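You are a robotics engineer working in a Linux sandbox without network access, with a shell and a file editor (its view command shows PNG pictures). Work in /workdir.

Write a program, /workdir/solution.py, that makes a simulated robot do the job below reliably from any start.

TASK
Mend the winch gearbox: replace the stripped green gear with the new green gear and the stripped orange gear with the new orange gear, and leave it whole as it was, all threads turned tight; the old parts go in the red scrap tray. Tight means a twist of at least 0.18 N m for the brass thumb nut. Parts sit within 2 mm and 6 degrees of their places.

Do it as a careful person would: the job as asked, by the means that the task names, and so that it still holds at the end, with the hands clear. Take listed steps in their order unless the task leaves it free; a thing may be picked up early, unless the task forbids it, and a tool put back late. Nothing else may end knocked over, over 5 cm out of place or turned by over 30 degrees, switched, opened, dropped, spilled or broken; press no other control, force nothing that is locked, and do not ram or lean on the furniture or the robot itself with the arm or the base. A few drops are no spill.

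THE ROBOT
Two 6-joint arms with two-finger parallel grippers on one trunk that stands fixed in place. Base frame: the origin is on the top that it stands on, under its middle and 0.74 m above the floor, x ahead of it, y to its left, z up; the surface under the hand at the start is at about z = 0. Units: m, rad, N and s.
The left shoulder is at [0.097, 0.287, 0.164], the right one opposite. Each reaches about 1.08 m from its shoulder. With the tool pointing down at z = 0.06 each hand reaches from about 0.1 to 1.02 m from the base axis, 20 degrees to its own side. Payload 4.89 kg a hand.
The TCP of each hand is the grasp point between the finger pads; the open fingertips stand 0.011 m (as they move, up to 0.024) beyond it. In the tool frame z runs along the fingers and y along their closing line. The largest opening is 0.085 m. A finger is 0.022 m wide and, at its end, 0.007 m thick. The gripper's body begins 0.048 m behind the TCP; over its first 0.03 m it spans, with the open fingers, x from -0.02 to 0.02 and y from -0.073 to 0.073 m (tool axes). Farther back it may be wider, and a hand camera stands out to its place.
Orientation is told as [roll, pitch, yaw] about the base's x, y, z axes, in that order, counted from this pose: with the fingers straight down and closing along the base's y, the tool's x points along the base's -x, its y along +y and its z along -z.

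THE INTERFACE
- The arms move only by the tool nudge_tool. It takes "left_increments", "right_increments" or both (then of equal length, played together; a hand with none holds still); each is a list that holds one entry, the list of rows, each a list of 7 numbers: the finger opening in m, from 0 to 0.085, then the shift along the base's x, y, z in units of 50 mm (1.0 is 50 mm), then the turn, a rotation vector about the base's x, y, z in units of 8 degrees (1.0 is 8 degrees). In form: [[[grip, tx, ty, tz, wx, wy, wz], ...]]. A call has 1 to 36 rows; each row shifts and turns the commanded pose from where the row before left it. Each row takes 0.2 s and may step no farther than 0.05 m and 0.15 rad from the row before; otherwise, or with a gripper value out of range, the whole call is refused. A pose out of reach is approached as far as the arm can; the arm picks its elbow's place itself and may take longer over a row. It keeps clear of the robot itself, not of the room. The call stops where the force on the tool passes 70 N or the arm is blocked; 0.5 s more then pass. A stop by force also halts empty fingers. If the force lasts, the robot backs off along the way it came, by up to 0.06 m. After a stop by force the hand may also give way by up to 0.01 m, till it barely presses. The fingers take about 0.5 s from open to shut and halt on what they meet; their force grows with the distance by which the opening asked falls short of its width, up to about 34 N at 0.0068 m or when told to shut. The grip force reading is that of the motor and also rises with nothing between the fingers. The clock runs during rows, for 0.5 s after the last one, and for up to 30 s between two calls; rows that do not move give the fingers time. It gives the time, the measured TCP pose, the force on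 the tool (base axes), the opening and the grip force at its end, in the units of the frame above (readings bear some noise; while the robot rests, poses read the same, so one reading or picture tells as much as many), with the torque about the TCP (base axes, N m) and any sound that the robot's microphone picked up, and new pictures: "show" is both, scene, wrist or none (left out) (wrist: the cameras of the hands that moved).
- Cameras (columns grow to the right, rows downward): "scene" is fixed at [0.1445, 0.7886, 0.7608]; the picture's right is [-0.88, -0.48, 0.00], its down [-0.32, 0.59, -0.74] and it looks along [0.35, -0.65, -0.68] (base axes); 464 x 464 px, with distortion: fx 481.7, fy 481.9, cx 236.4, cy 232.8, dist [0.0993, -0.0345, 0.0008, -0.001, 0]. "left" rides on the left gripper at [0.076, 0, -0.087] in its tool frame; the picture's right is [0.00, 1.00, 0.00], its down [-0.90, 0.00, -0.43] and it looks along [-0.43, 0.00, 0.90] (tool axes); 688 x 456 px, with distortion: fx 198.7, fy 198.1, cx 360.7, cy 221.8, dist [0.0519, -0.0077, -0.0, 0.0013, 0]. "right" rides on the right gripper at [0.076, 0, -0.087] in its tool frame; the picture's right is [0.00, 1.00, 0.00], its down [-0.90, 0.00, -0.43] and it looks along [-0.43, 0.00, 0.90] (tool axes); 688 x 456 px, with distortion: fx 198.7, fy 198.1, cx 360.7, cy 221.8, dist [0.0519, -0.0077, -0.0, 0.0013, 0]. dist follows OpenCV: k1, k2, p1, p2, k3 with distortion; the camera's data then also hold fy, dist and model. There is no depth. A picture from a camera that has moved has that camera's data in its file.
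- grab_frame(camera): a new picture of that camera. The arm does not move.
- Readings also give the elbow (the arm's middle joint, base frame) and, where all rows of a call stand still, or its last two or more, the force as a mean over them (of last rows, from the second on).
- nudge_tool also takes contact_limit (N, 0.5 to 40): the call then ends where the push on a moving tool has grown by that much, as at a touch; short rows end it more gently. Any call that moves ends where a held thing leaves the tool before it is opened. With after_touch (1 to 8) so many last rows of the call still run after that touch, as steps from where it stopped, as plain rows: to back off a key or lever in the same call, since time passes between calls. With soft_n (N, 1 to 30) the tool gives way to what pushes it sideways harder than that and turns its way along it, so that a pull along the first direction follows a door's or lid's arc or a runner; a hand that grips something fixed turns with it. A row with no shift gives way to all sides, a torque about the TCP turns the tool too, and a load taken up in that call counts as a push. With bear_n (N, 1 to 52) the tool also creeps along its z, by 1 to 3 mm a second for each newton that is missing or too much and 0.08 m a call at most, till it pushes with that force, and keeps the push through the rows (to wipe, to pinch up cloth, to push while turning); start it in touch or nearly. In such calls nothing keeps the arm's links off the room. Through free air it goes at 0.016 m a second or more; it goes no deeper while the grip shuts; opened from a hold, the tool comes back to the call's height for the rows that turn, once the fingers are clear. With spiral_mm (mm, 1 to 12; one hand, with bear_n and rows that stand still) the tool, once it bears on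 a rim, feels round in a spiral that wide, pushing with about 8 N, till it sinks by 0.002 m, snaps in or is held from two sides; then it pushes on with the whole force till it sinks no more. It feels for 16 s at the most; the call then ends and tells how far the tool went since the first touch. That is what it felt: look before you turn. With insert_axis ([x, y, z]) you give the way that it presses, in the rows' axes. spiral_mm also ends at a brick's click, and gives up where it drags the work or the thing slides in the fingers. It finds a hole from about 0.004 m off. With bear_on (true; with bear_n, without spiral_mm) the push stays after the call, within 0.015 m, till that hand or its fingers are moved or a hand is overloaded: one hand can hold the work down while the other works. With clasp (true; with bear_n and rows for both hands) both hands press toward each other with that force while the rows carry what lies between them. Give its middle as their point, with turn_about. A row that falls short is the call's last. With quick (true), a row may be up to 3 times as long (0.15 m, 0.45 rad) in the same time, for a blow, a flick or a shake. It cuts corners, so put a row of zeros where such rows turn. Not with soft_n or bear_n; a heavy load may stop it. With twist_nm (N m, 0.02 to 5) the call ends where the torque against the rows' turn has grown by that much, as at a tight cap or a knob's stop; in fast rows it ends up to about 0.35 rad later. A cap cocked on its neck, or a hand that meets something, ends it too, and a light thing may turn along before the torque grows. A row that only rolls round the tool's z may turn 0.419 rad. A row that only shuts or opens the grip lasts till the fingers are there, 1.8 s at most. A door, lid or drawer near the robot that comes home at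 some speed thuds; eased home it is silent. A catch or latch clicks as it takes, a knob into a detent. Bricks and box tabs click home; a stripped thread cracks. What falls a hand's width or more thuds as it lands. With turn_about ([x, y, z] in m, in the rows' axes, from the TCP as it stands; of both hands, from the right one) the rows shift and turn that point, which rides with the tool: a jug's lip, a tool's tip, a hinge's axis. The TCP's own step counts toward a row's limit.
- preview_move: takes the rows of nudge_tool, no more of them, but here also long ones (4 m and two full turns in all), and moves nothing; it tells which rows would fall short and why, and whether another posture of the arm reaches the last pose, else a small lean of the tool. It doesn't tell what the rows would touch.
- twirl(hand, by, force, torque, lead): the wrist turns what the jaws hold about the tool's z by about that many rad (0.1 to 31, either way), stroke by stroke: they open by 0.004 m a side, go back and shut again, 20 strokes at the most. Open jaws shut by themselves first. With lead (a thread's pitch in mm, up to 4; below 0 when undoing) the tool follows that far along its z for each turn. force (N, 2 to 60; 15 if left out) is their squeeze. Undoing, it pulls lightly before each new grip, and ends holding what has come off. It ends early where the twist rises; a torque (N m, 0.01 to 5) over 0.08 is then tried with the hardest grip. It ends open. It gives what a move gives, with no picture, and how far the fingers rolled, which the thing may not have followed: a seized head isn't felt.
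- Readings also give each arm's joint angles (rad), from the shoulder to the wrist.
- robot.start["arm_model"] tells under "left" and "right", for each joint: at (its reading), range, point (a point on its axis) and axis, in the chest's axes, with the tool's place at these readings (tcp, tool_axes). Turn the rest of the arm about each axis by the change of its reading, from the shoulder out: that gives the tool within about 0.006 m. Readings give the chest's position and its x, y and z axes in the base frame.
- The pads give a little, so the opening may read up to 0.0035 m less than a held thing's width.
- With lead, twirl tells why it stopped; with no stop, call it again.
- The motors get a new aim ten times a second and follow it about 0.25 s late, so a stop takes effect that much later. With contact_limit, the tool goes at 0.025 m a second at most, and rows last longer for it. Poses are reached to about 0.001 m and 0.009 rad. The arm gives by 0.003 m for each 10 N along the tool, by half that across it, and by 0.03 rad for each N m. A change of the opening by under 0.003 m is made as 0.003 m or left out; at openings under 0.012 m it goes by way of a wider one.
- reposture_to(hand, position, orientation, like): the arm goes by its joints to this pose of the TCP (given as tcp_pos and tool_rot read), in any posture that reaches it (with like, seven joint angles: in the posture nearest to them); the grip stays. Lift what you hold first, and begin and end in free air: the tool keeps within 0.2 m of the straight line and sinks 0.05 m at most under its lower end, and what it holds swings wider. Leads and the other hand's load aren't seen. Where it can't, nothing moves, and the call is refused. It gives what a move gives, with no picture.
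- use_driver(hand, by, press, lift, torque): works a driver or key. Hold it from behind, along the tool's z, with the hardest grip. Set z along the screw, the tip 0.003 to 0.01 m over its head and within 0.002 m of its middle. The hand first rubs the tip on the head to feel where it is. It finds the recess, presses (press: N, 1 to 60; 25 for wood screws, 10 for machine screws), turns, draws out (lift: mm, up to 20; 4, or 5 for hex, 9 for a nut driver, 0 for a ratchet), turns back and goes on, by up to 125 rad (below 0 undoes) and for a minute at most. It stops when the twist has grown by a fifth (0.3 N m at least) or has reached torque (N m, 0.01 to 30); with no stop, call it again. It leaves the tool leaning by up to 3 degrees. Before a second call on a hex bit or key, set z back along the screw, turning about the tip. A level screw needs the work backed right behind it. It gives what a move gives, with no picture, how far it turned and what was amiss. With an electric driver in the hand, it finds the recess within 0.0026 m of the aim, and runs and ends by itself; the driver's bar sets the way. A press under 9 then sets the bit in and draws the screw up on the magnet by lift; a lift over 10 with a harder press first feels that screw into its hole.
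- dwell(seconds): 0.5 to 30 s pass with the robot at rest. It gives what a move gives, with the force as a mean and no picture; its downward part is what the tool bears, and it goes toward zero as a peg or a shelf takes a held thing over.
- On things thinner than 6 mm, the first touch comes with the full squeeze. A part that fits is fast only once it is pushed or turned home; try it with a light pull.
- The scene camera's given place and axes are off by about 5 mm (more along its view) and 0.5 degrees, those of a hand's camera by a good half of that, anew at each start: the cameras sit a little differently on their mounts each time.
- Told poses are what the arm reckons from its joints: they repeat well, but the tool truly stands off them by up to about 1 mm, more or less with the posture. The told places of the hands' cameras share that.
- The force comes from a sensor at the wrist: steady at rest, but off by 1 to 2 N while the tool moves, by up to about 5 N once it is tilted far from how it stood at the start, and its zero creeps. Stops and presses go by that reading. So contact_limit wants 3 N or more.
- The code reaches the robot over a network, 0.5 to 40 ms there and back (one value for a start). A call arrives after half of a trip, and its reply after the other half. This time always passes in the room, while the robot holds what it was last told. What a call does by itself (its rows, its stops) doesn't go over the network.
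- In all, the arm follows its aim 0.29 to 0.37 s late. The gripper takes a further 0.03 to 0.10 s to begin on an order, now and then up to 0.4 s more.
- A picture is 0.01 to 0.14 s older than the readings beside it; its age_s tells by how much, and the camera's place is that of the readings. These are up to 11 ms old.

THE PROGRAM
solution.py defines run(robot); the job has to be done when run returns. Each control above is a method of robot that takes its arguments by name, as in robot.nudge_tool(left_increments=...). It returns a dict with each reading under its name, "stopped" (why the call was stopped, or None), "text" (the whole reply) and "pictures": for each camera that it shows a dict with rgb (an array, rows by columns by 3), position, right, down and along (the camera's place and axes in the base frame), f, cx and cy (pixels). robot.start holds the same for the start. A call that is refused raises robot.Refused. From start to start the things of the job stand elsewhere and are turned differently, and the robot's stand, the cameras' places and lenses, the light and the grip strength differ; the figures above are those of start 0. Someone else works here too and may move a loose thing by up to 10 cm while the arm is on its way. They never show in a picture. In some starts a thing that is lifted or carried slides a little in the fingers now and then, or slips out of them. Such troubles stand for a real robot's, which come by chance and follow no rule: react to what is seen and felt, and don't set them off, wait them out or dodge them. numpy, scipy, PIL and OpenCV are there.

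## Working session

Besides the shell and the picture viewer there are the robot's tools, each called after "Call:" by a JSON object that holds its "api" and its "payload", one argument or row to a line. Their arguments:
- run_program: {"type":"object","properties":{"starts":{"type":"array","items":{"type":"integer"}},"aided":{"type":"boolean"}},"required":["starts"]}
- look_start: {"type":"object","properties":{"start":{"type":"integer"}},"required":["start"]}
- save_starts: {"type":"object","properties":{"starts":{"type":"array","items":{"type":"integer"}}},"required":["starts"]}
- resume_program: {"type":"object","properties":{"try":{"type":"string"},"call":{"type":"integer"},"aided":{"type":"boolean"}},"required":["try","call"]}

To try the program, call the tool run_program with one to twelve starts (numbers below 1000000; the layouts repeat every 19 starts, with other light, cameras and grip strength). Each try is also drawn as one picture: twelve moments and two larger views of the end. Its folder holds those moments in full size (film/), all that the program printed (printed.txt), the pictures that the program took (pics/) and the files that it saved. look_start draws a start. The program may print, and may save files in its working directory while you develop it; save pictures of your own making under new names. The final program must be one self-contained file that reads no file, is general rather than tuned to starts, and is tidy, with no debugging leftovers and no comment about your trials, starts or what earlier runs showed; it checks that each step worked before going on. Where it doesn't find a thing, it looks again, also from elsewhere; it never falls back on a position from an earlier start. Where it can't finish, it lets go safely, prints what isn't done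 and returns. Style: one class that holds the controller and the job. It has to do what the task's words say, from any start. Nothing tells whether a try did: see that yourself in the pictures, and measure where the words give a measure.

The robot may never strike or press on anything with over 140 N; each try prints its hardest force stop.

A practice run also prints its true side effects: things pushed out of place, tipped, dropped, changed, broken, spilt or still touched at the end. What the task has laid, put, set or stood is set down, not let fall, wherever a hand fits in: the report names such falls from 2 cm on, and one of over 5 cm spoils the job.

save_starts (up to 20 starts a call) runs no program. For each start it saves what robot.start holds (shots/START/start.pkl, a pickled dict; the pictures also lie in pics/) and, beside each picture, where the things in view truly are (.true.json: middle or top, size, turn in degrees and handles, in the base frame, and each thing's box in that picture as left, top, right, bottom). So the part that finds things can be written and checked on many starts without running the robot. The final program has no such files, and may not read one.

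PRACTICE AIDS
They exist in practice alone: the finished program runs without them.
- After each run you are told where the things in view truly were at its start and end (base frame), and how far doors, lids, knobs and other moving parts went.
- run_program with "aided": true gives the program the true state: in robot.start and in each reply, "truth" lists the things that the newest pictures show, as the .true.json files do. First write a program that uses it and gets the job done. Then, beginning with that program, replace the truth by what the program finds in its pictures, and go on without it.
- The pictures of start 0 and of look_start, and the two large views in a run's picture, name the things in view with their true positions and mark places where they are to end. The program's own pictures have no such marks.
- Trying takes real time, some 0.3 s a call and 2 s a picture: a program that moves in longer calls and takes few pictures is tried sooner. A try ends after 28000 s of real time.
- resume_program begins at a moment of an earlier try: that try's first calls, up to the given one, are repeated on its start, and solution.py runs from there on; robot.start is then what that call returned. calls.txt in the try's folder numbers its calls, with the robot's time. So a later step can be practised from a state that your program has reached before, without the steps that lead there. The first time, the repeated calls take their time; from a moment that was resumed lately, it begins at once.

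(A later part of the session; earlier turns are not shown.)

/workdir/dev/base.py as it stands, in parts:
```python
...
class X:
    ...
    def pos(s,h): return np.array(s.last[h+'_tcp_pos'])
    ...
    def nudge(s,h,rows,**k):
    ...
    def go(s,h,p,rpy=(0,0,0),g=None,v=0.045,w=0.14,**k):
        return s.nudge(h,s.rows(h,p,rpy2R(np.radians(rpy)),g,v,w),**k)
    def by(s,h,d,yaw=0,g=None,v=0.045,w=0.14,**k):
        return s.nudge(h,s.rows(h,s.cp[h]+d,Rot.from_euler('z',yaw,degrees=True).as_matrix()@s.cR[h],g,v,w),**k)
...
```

Call:
{"api": "run_program", "payload": {
  "starts": [10],
  "aided": true
}}

```text
start 10: the program ran to its end; ended at 49 s after 511 calls; force stops 0; side effects: none; picture: runs/011_start10/film.png
truly, at the start (base frame, m): bearing bar middle [0.28, -0.115, 0.076], turned -90.0 degrees; green gear middle [0.135, -0.065, 0.017], turned 67.0 degrees; orange gear middle [0.377, -0.145, 0.013], turned 45.0 degrees; blue gear middle [0.28, -0.164, 0.057], turned -90.0 degrees; brass thumb nut middle [0.28, -0.026, 0.078], turned -90.0 degrees; brass thumb nut middle [0.28, -0.205, 0.078], turned -90.0 degrees; stripped green gear middle [0.282, -0.092, 0.048], turned -90.0 degrees; stripped orange gear middle [0.282, -0.128, 0.053], turned -90.0 degrees; gearbox leaflet middle [0.561, -0.133, 0.133], turned -91.0 degrees; maze wall middle [0.432, -0.791, 0.018], turned -90.0 degrees; maze wall middle [0.386, -0.791, 0.018], turned -90.0 degrees; maze wall middle [0.34, -0.791, 0.018], turned -90.0 degrees
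truly, at the end (base frame, m): bearing bar middle [0.28, -0.115, 0.076], turned -90.0 degrees; green gear middle [0.135, -0.065, 0.017], turned 67.0 degrees; orange gear middle [0.377, -0.145, 0.013], turned 45.0 degrees; blue gear middle [0.28, -0.164, 0.057], turned -90.0 degrees; brass thumb nut middle [0.28, -0.026, 0.078], turned -90.0 degrees; brass thumb nut middle [0.28, -0.205, 0.078], turned -90.0 degrees; stripped green gear middle [0.282, -0.092, 0.048], turned -90.0 degrees; stripped orange gear middle [0.282, -0.128, 0.053], turned -90.0 degrees; red scrap tray inside top [0.26, -0.4, 0.004], turned -90.0 degrees
4199] [-0.003, 0.0, 0.0] F [0.3, -0.1, -0.3] M [0.01, 0.05, 0.0] op 0.0851 0.0 
 t=22.3 l [0.4398, 0.4201, 0.449] [-0.005, 0.0, 0.0] F [0.2, 0.0, -0.3] M [0.0, 0.03, 0.0] op 0.0851 0.0 
 t=23.1 l [0.44, 0.42, 0.449] [-0.002, 0.0, 0.0] F [0.1, 0.0, -0.3] M [-0.02, 0.03, -0.02] op 0.0851 0.1 
 t=24.8 l [0.3886, 0.6103, 0.4494] [0.0, -0.005, 0.368] F [0.2, 0.0, -0.4] M [0.01, 0.03, 0.01] op 0.0851 0.0 
 t=26.5 l [0.2493, 0.7493, 0.4489] [-0.001, 0.0, 0.731] F [-0.3, 0.3, -1.1] M [0.0, -0.02, 0.0] op 0.0851 0.0 
 t=28.1 l [0.0596, 0.7996, 0.4494] [0.002, -0.005, 1.096] F [0.5, 0.3, -0.2] M [-0.04, 0.08, 0.01] op 0.0851 0.1 
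 t=29.8 l [-0.1309, 0.7487, 0.4487] [-0.005, -0.005, 1.464] F [0.0, 0.7, -0.5] M [-0.07, 0.03, 0.0] op 0.0851 0.1 
 t=31.6 l [-0.2648, 0.6149, 0.4493] [0.0, -0.001, 1.822] F [0.2, 0.2, -0.3] M [-0.03, 0.07, 0.01] op 0.0851 0.0 
     >> left hand out of reach, approached as far as the arm can : row 5 (row 5: joint 1 at its end (1 is at the shoulder); short by 0.007 m and 0.017 rad)
[-2.964, -0.284, 0.0, 1.546, 1.262, 1.569, -1.143]
 t=33.3 r [-0.1263, -0.7543, 0.4501] [-0.001, 0.003, -1.461] F [-0.1, 0.1, -0.1] M [-0.05, 0.0, 0.01] op 0.0851 0.1 
 t=34.9 r [0.0637, -0.8047, 0.4499] [-0.002, 0.008, -1.091] F [-0.8, -0.2, -0.1] M [0.0, -0.14, -0.01] op 0.0851 0.0 
 t=36.6 r [0.2535, -0.7541, 0.4499] [-0.005, 0.002, -0.73] F [-0.6, -0.3, 0.1] M [0.0, -0.1, -0.01] op 0.0851 0.1 
 t=38.2 r [0.3925, -0.6145, 0.45] [-0.002, 0.005, -0.358] F [-0.2, -0.2, 0.3] M [0.02, -0.04, 0.01] op 0.0851 0.0 
 t=39.9 r [0.4433, -0.4245, 0.4498] [-0.005, 0.005, 0.01] F [0.2, 0.2, 0.0] M [-0.04, 0.0, 0.01] op 0.0851 0.1 
 t=42.2 r [0.3033, -0.1052, 0.4198] [-0.005, 0.002, 0.01] F [-0.4, 0.0, 0.0] M [0.0, -0.07, 0.0] op 0.0851 0.1 
 t=44.0 r [0.2833, -0.0051, 0.1999] [-0.005, 0.004, 0.01] F [0.1, -0.3, -0.1] M [0.04, 0.0, 0.01] op 0.0851 0.1 
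right 0
0.30 .........o
0.27 .........o
0.24 .........o
0.21 .......ooo
0.18 .......ooo
0.15 ......oooo
0.12 .....ooooo
0.09 ....booooo
right 90
0.30 .........o
0.27 .........o
0.24 .........o
0.21 .......boo
0.18 ......booo
0.15 ......oooo
0.12 ......oooo
0.09 .....ooooo
right -90
0.30 .........o
0.27 .........o
0.24 .........o
0.21 .......boo
0.18 ......booo
0.15 ......oooo
0.12 .....ooooo
0.09 ....oooooo
 t=46.6 r [0.283, -0.0057, 0.4189] [0.0, 0.002, 0.01] F [-0.7, 0.0, -0.2] M [-0.02, -0.1, 0.0] op 0.0851 0.0 
 t=49.5 r [0.4431, -0.4252, 0.4497] [0.002, 0.004, 0.01] F [-0.1, 0.2, 0.1] M [-0.05, -0.02, 0.01] op 0.0851 0.1
```

```bash
cd /workdir; grep -v '^ t=' runs/011_start10/printed.txt | cut -c1-200 | head -50; python dev/mont.py runs/011_start10/f00*.pkl -c 2
```

```text
     >> right hand out of reach, approached as far as the arm can : row 5 (row 5: joint 1 at its end (1 is at the shoulder); short by 0.006 m and 0.017 rad)
[-2.964, -0.283, 0.0, 1.543, 1.26, 1.571, -1.143]
left 0
0.30 .........o
0.27 .........o
0.24 ........oo
0.21 .......ooo
0.18 ......oooo
0.15 .....boooo
0.12 ....booooo
0.09 ....booooo
left 90
0.30 .........o
0.27 .........o
0.24 .........o
0.21 .......boo
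0.18 ......booo
0.15 ......oooo
0.12 .....ooooo
0.09 ....oooooo
left -90
0.30 .........o
0.27 .........o
0.24 .........o
0.21 .......boo
0.18 ......booo
0.15 ......oooo
0.12 ......oooo
0.09 .....ooooo
     >> left hand out of reach, approached as far as the arm can : row 5 (row 5: joint 1 at its end (1 is at the shoulder); short by 0.007 m and 0.017 rad)
[-2.964, -0.284, 0.0, 1.546, 1.262, 1.569, -1.143]
right 0
0.30 .........o
0.27 .........o
0.24 .........o
0.21 .......ooo
0.18 .......ooo
0.15 ......oooo
0.12 .....ooooo
0.09 ....booooo
right 90
0.30 .........o
0.27 .........o
0.24 .........o
0.21 .......boo
0.18 ......booo
0.15 ......oooo
0.12 ......oooo
0.09 .....ooooo
right -90
```

View /tmp/m.png

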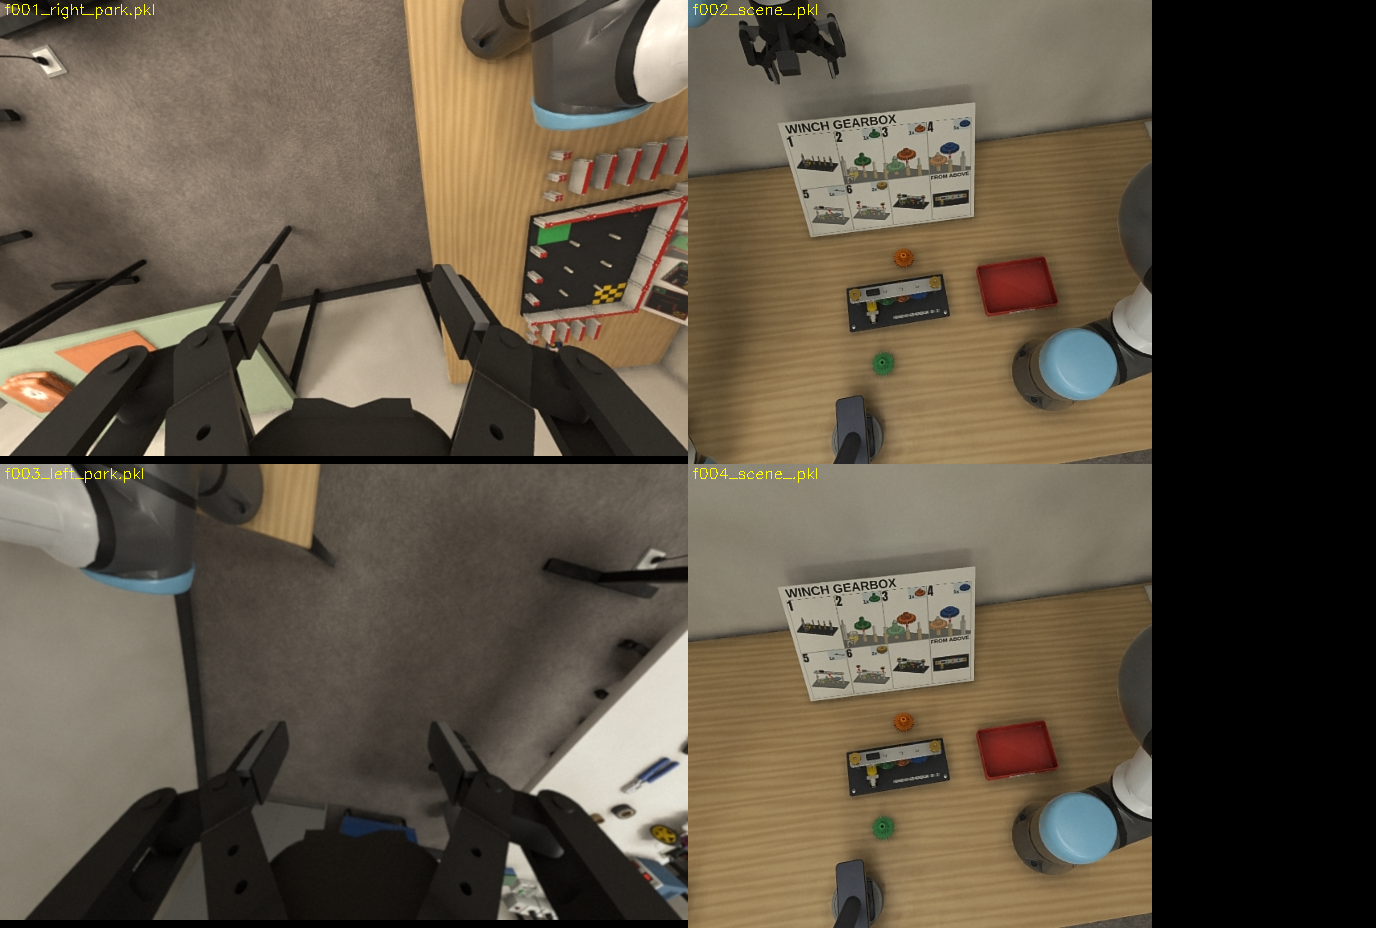

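```bash
cd /workdir; python dev/mont.py runs/002_start0/f00[1-8]*.pkl -c 3
```

```text
(no output)
```

View /tmp/m.png

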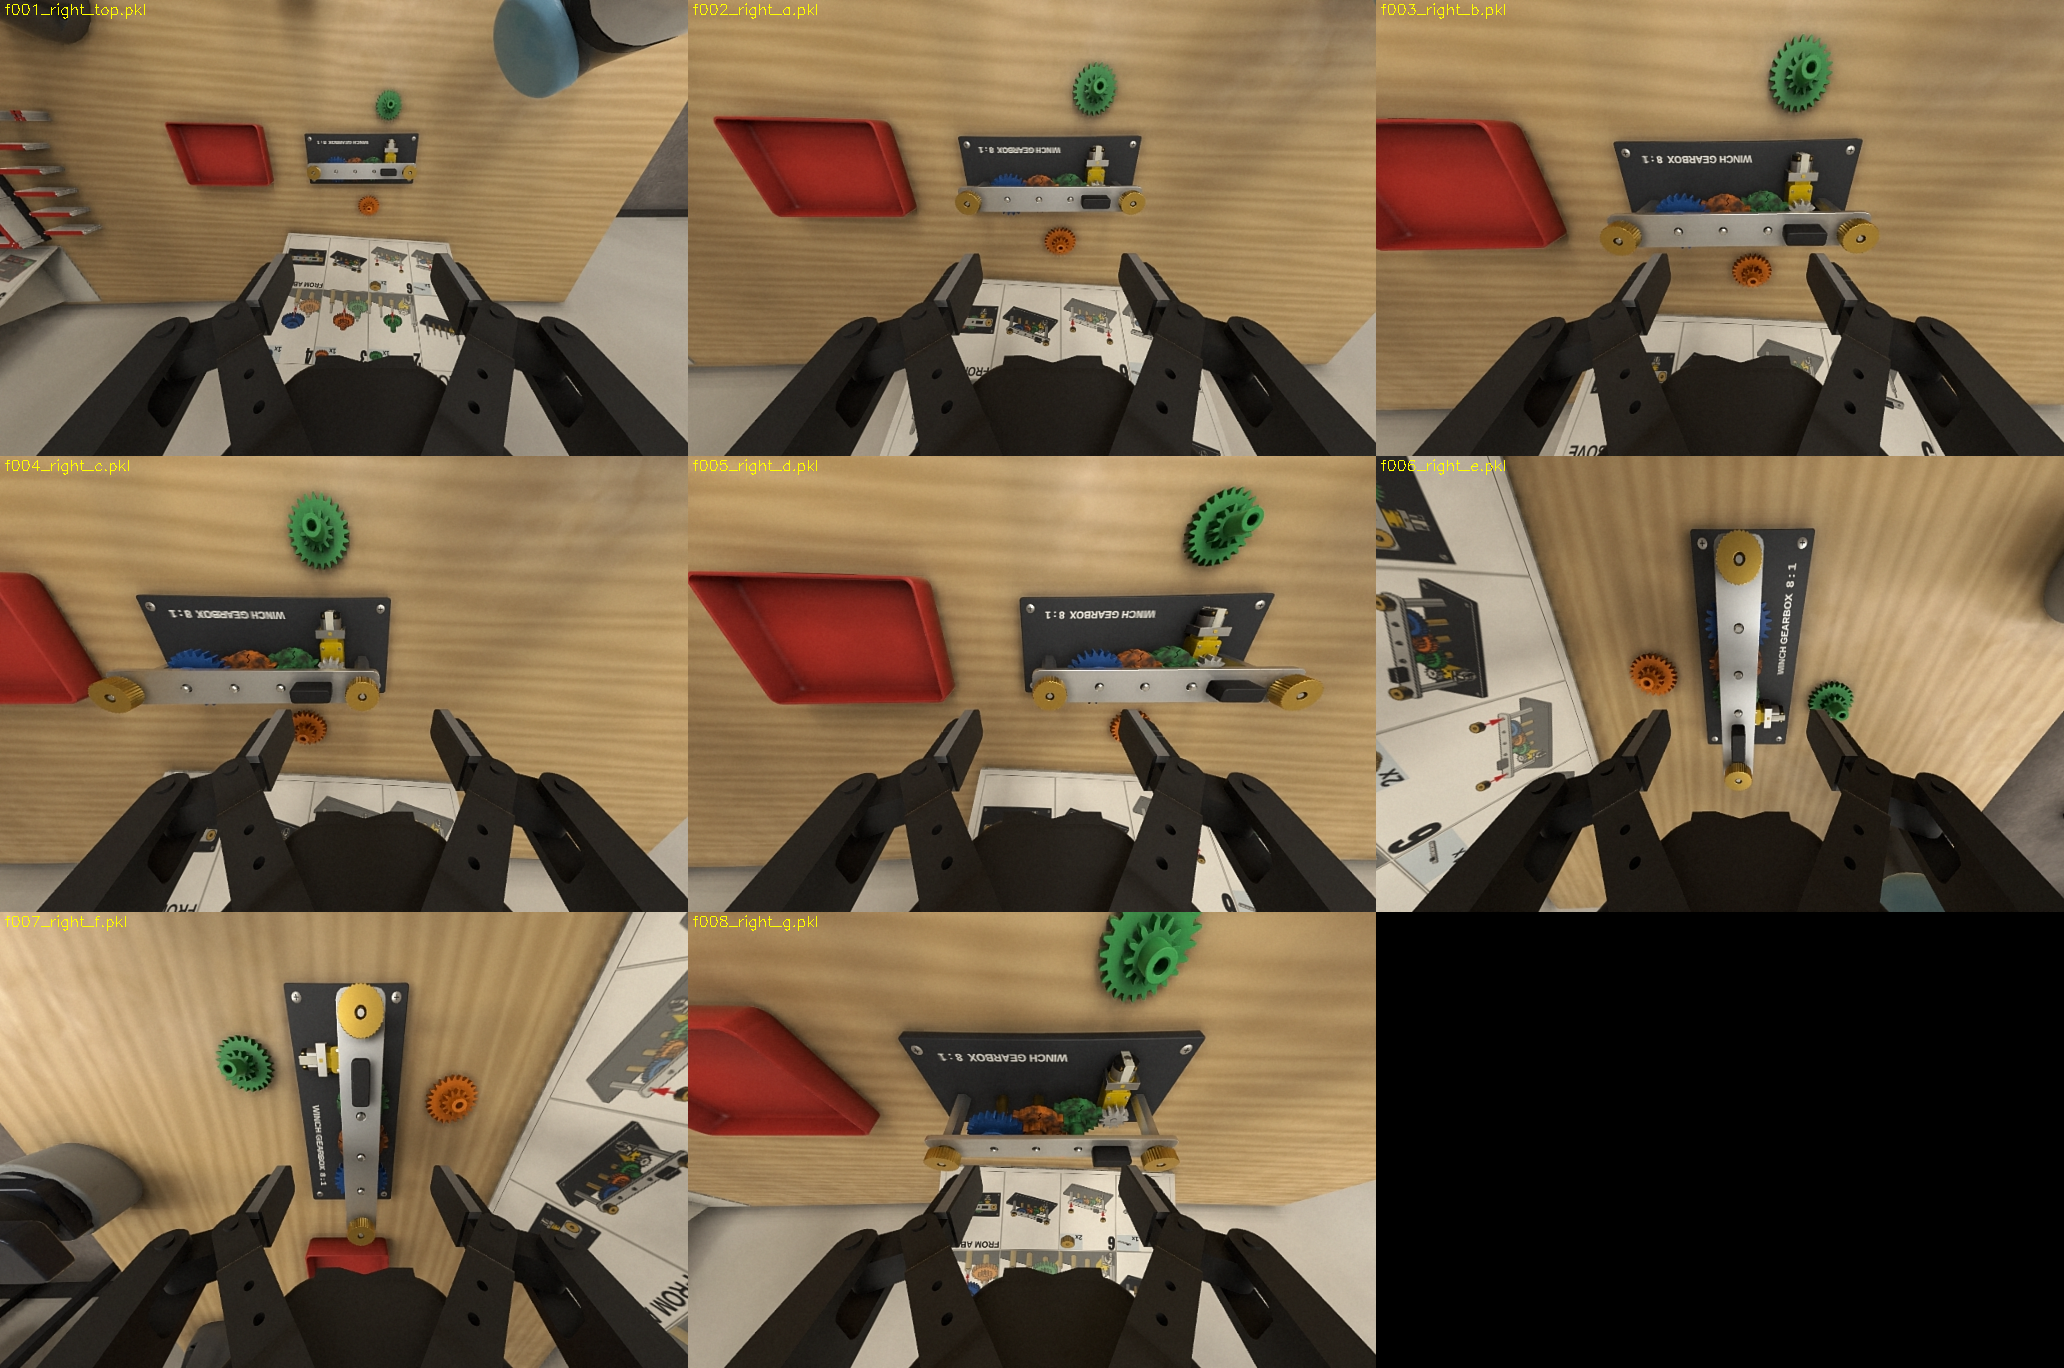

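```bash
cd /workdir; R=runs/007_start0; python dev/mont.py $R/f001* $R/f002* $R/f004* $R/f005* $R/f007* $R/f008* $R/f014* $R/f015* $R/f016* $R/f017* $R/f021* $R/f022* $R/f027* $R/f028* $R/f010* $R/f011* -c 4 -r 230,100,490,360 -z 2
```

```text
(no output)
```

View /tmp/m.png

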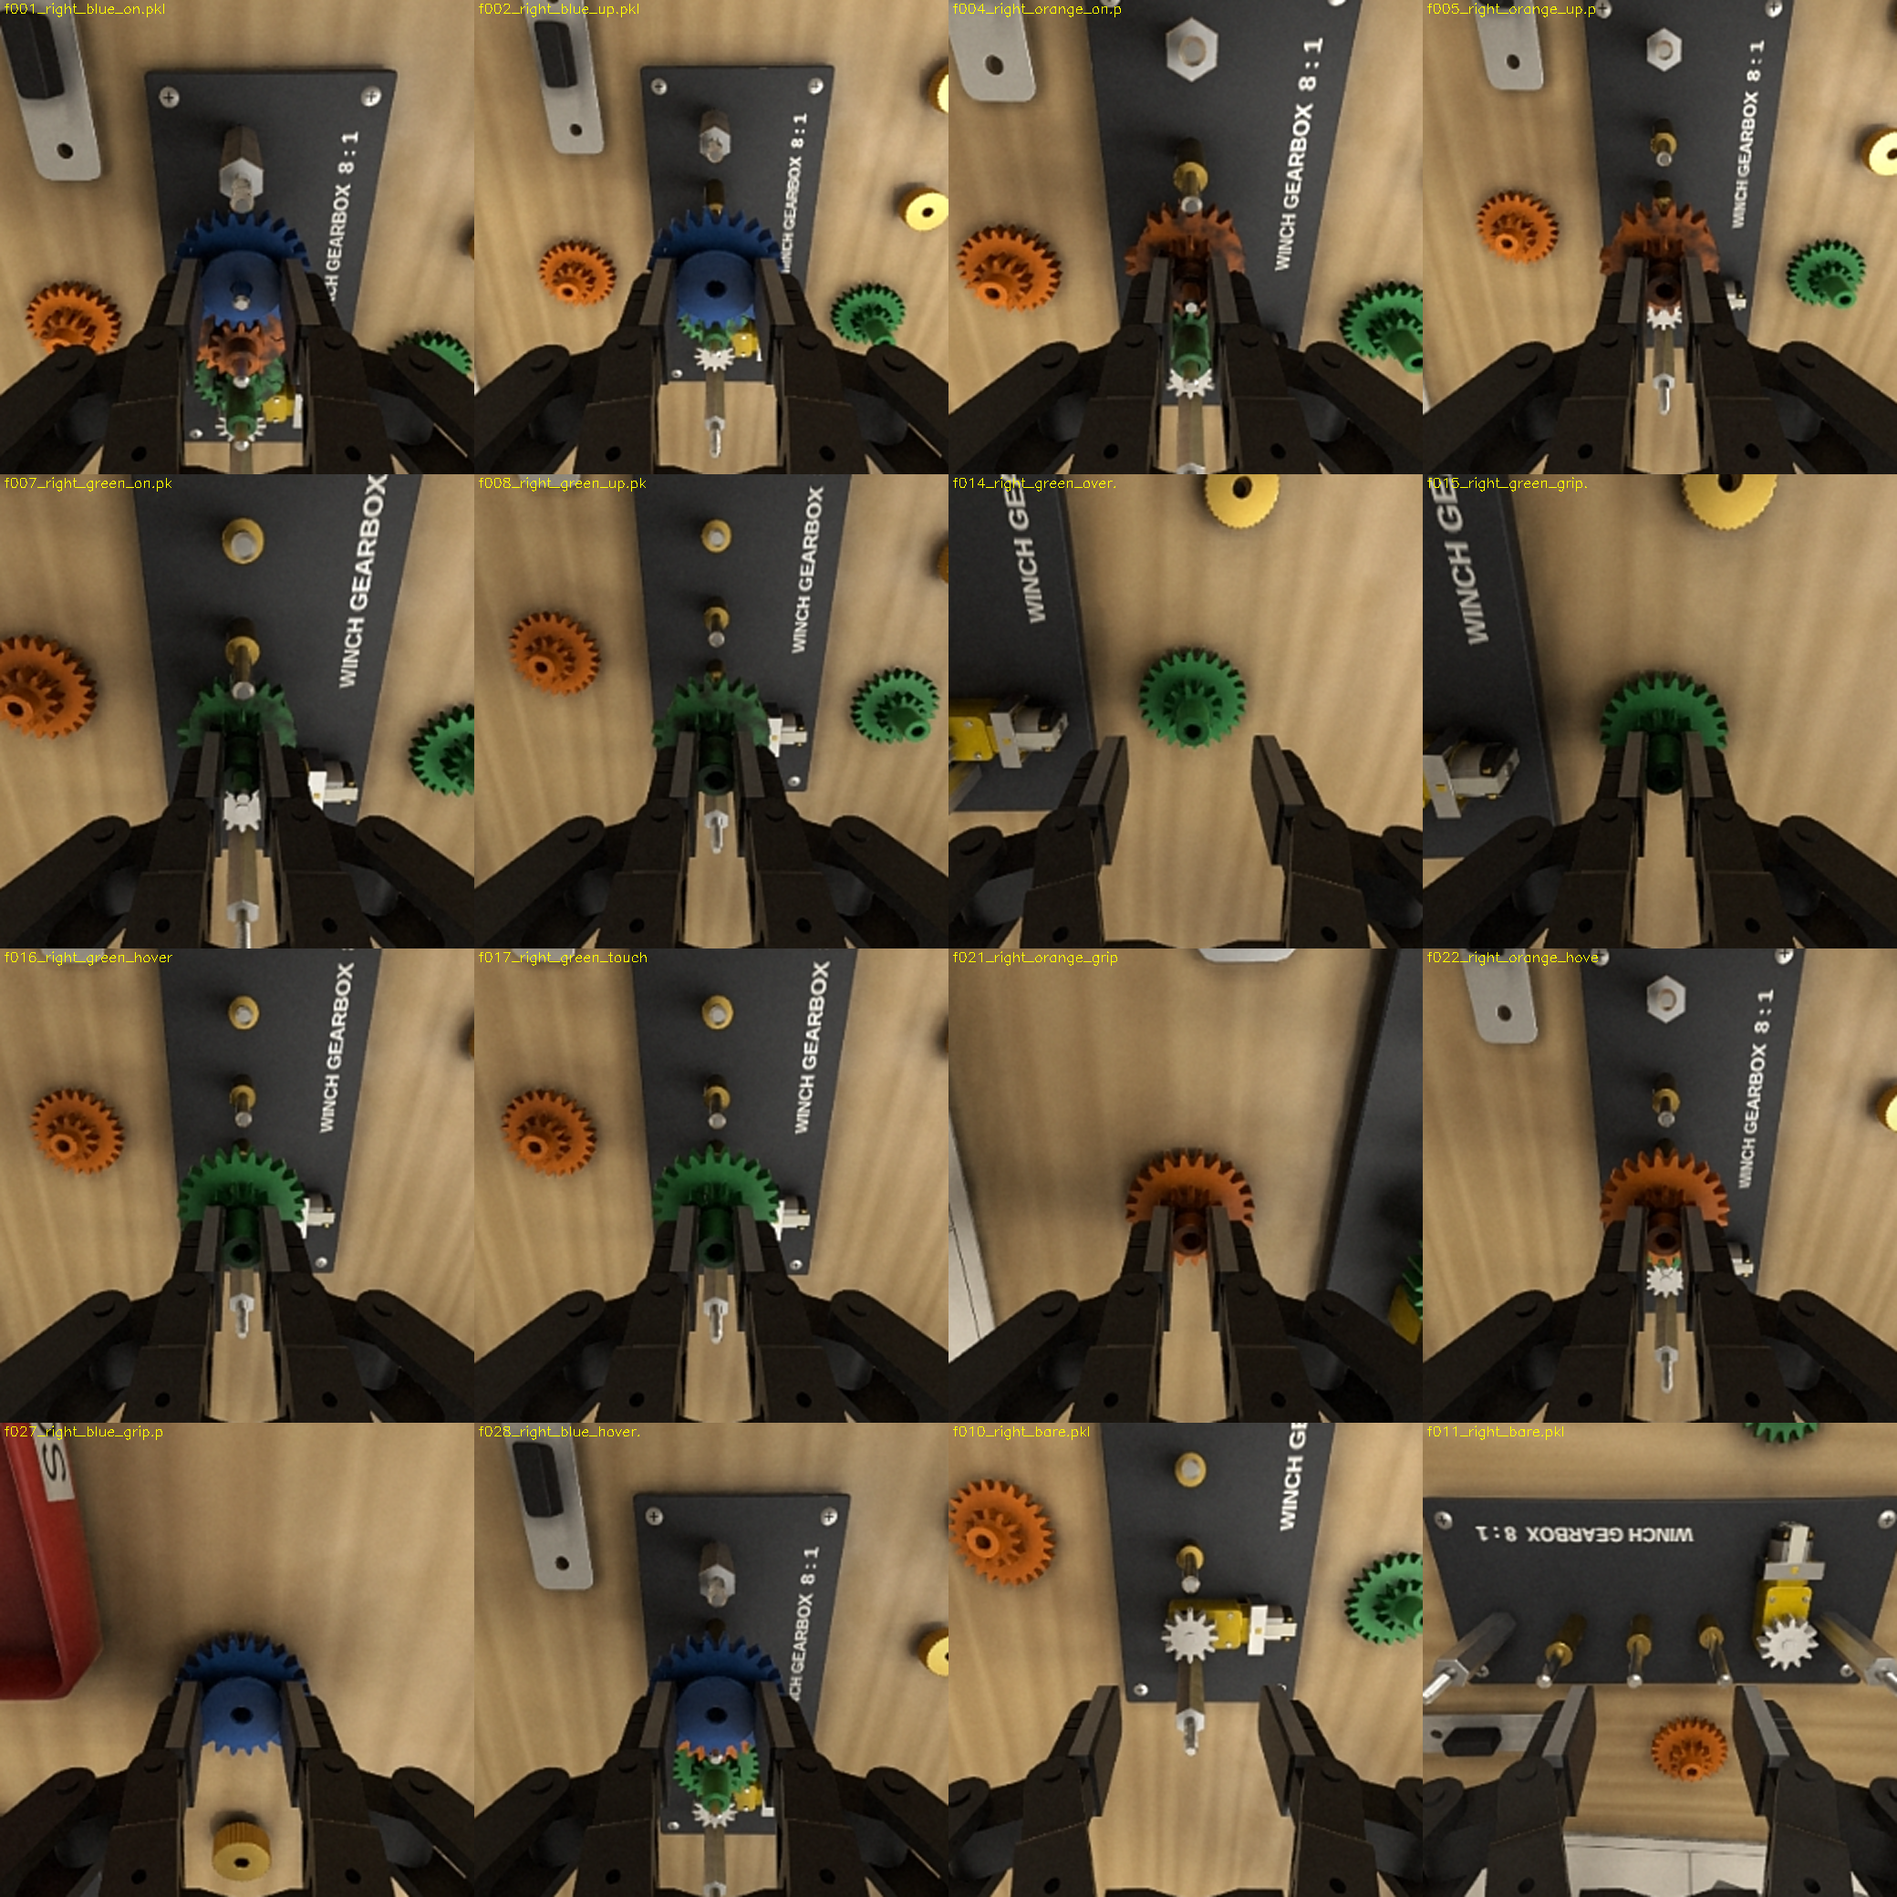

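```bash
cd /workdir; R=runs/009_start0; python dev/mont.py $R/f001* $R/f002* $R/f003* $R/f006* $R/f007* $R/f008* $R/f009* $R/f015* $R/f016* $R/f017* $R/f018* $R/f024* runs/003_start0/f001* runs/006_start0/f005* runs/006_start0/f010* runs/006_start0/f013* -c 4 -r 230,60,490,360 -z 1.8
```

```text
(no output)
```

View /tmp/m.png

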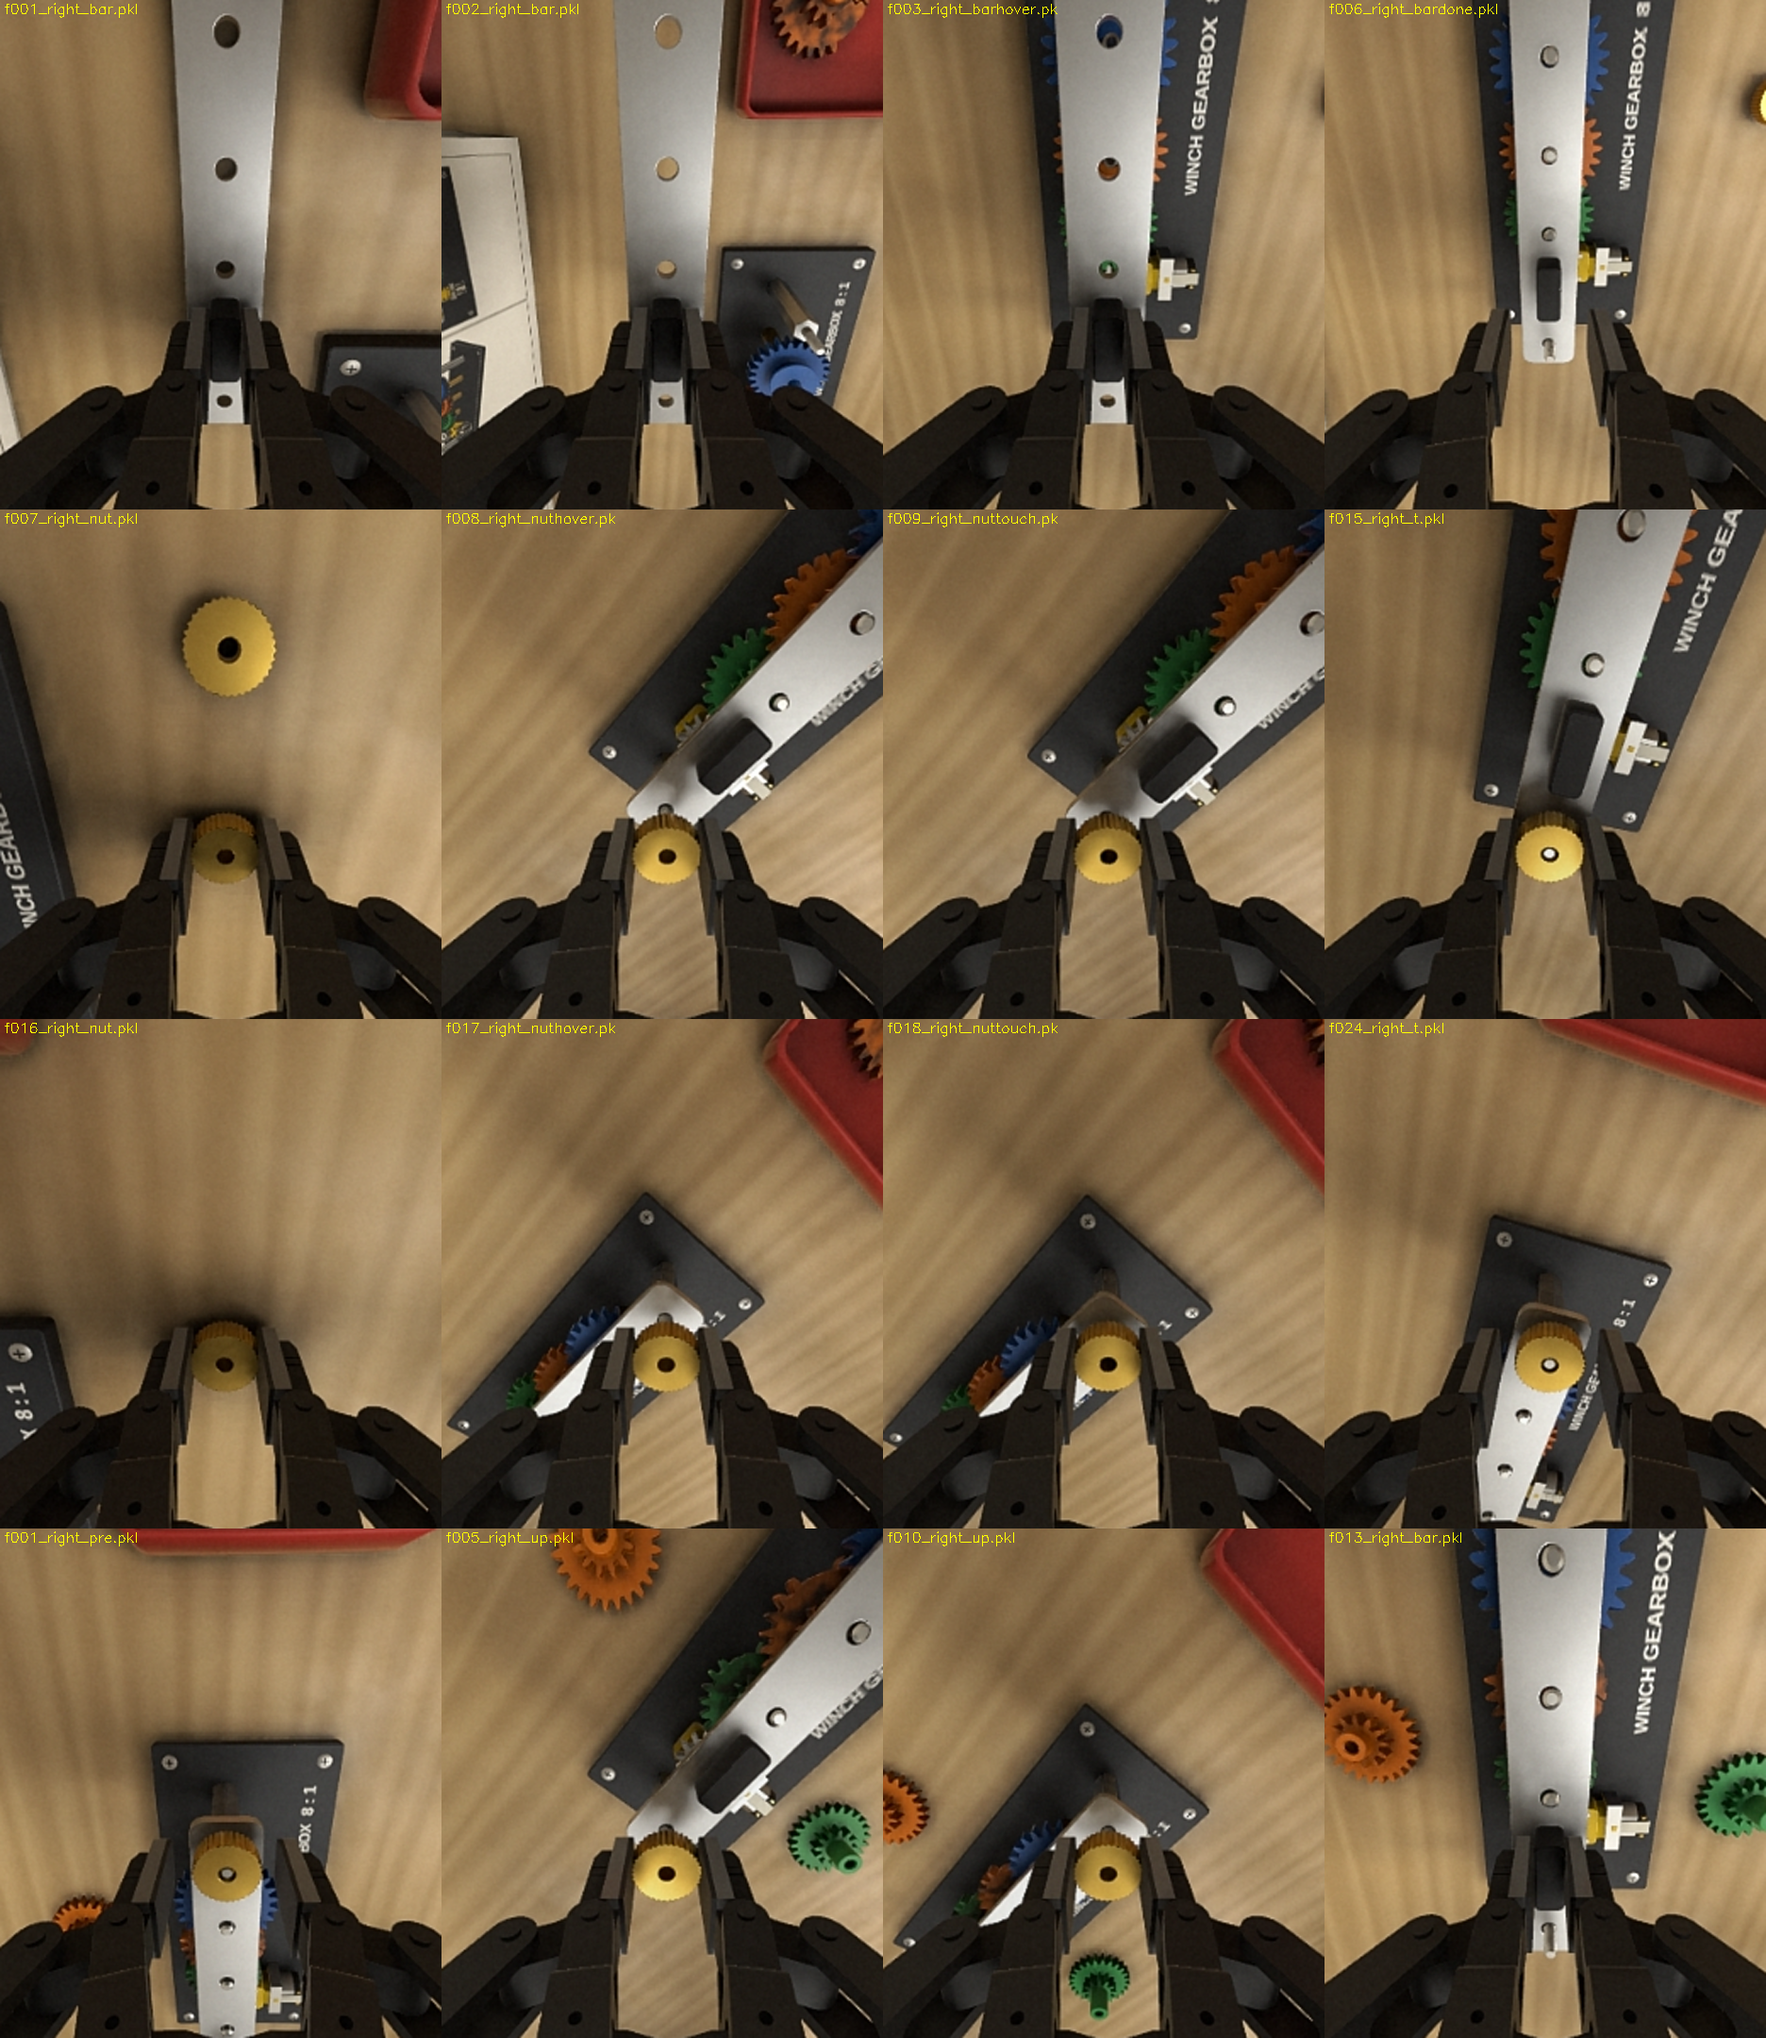

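```bash
cd /workdir; cat dev/base.py > solution.py; cat >> solution.py <<'E'
def polar(sg,ang,r,z): return [0.06+r*np.cos(np.radians(ang)), sg*(0.42+r*np.sin(np.radians(ang))), z]
def run(robot):
    x=X(robot); x.rep=lambda h:None
    def pic(tag):
        x.nudge('left',[[x.grip['left'],0,0,0,0,0,0]]); return x.pic('left',tag)
    for h in ('left','right'): x.by(h,[0,0,0.42-x.pos(h)[2]])
    rows=[]
    for a in (0,35,70,105,140): x.go('right',polar(-1,a,0.36,0.42),(0,0,-a))
    h='left'
    x.go(h,[0.35,0.0,0.42]); r=pic('survey')
    T={t['name']:t for t in r['truth']}
    b=T['bearing bar']['centre']
    x.go(h,[b[0],b[1],0.30]); pic('mid')
    x.go(h,[b[0]+0.04,b[1],0.15]); pic('y0')
    x.go(h,[b[0],b[1]+0.05,0.13],(0,0,90)); pic('y90')
    x.go(h,[b[0],b[1],0.13],(0,0,0))
    x.go(h,[b[0],b[1]-0.05,0.13],(0,0,-90)); pic('ym90')
    x.go(h,[b[0],b[1]+0.0897,0.125],(0,0,-90),g=0.04); pic('nutA')
    x.go(h,[b[0],b[1]-0.0897,0.125],(0,0,-90),g=0.04); pic('nutB')
    for n in ('green gear','orange gear'):
        g=T.get(n)
        if g is None: print('no',n); continue
        c=g['centre']; print(n,c)
        if np.hypot(c[0]-0.06,c[1]-0.42)<0.28: continue
        x.go(h,[*x.cp[h][:2],0.15],(0,0,0))
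        x.go(h,[c[0],c[1],0.15],(0,0,0))
        x.go(h,[c[0],c[1],0.08],(0,0,0 if c[0]>0.2 else -90)); pic(n[:5])
    x.by(h,[0,0,0.1])
E
```

```text
(no output)
```

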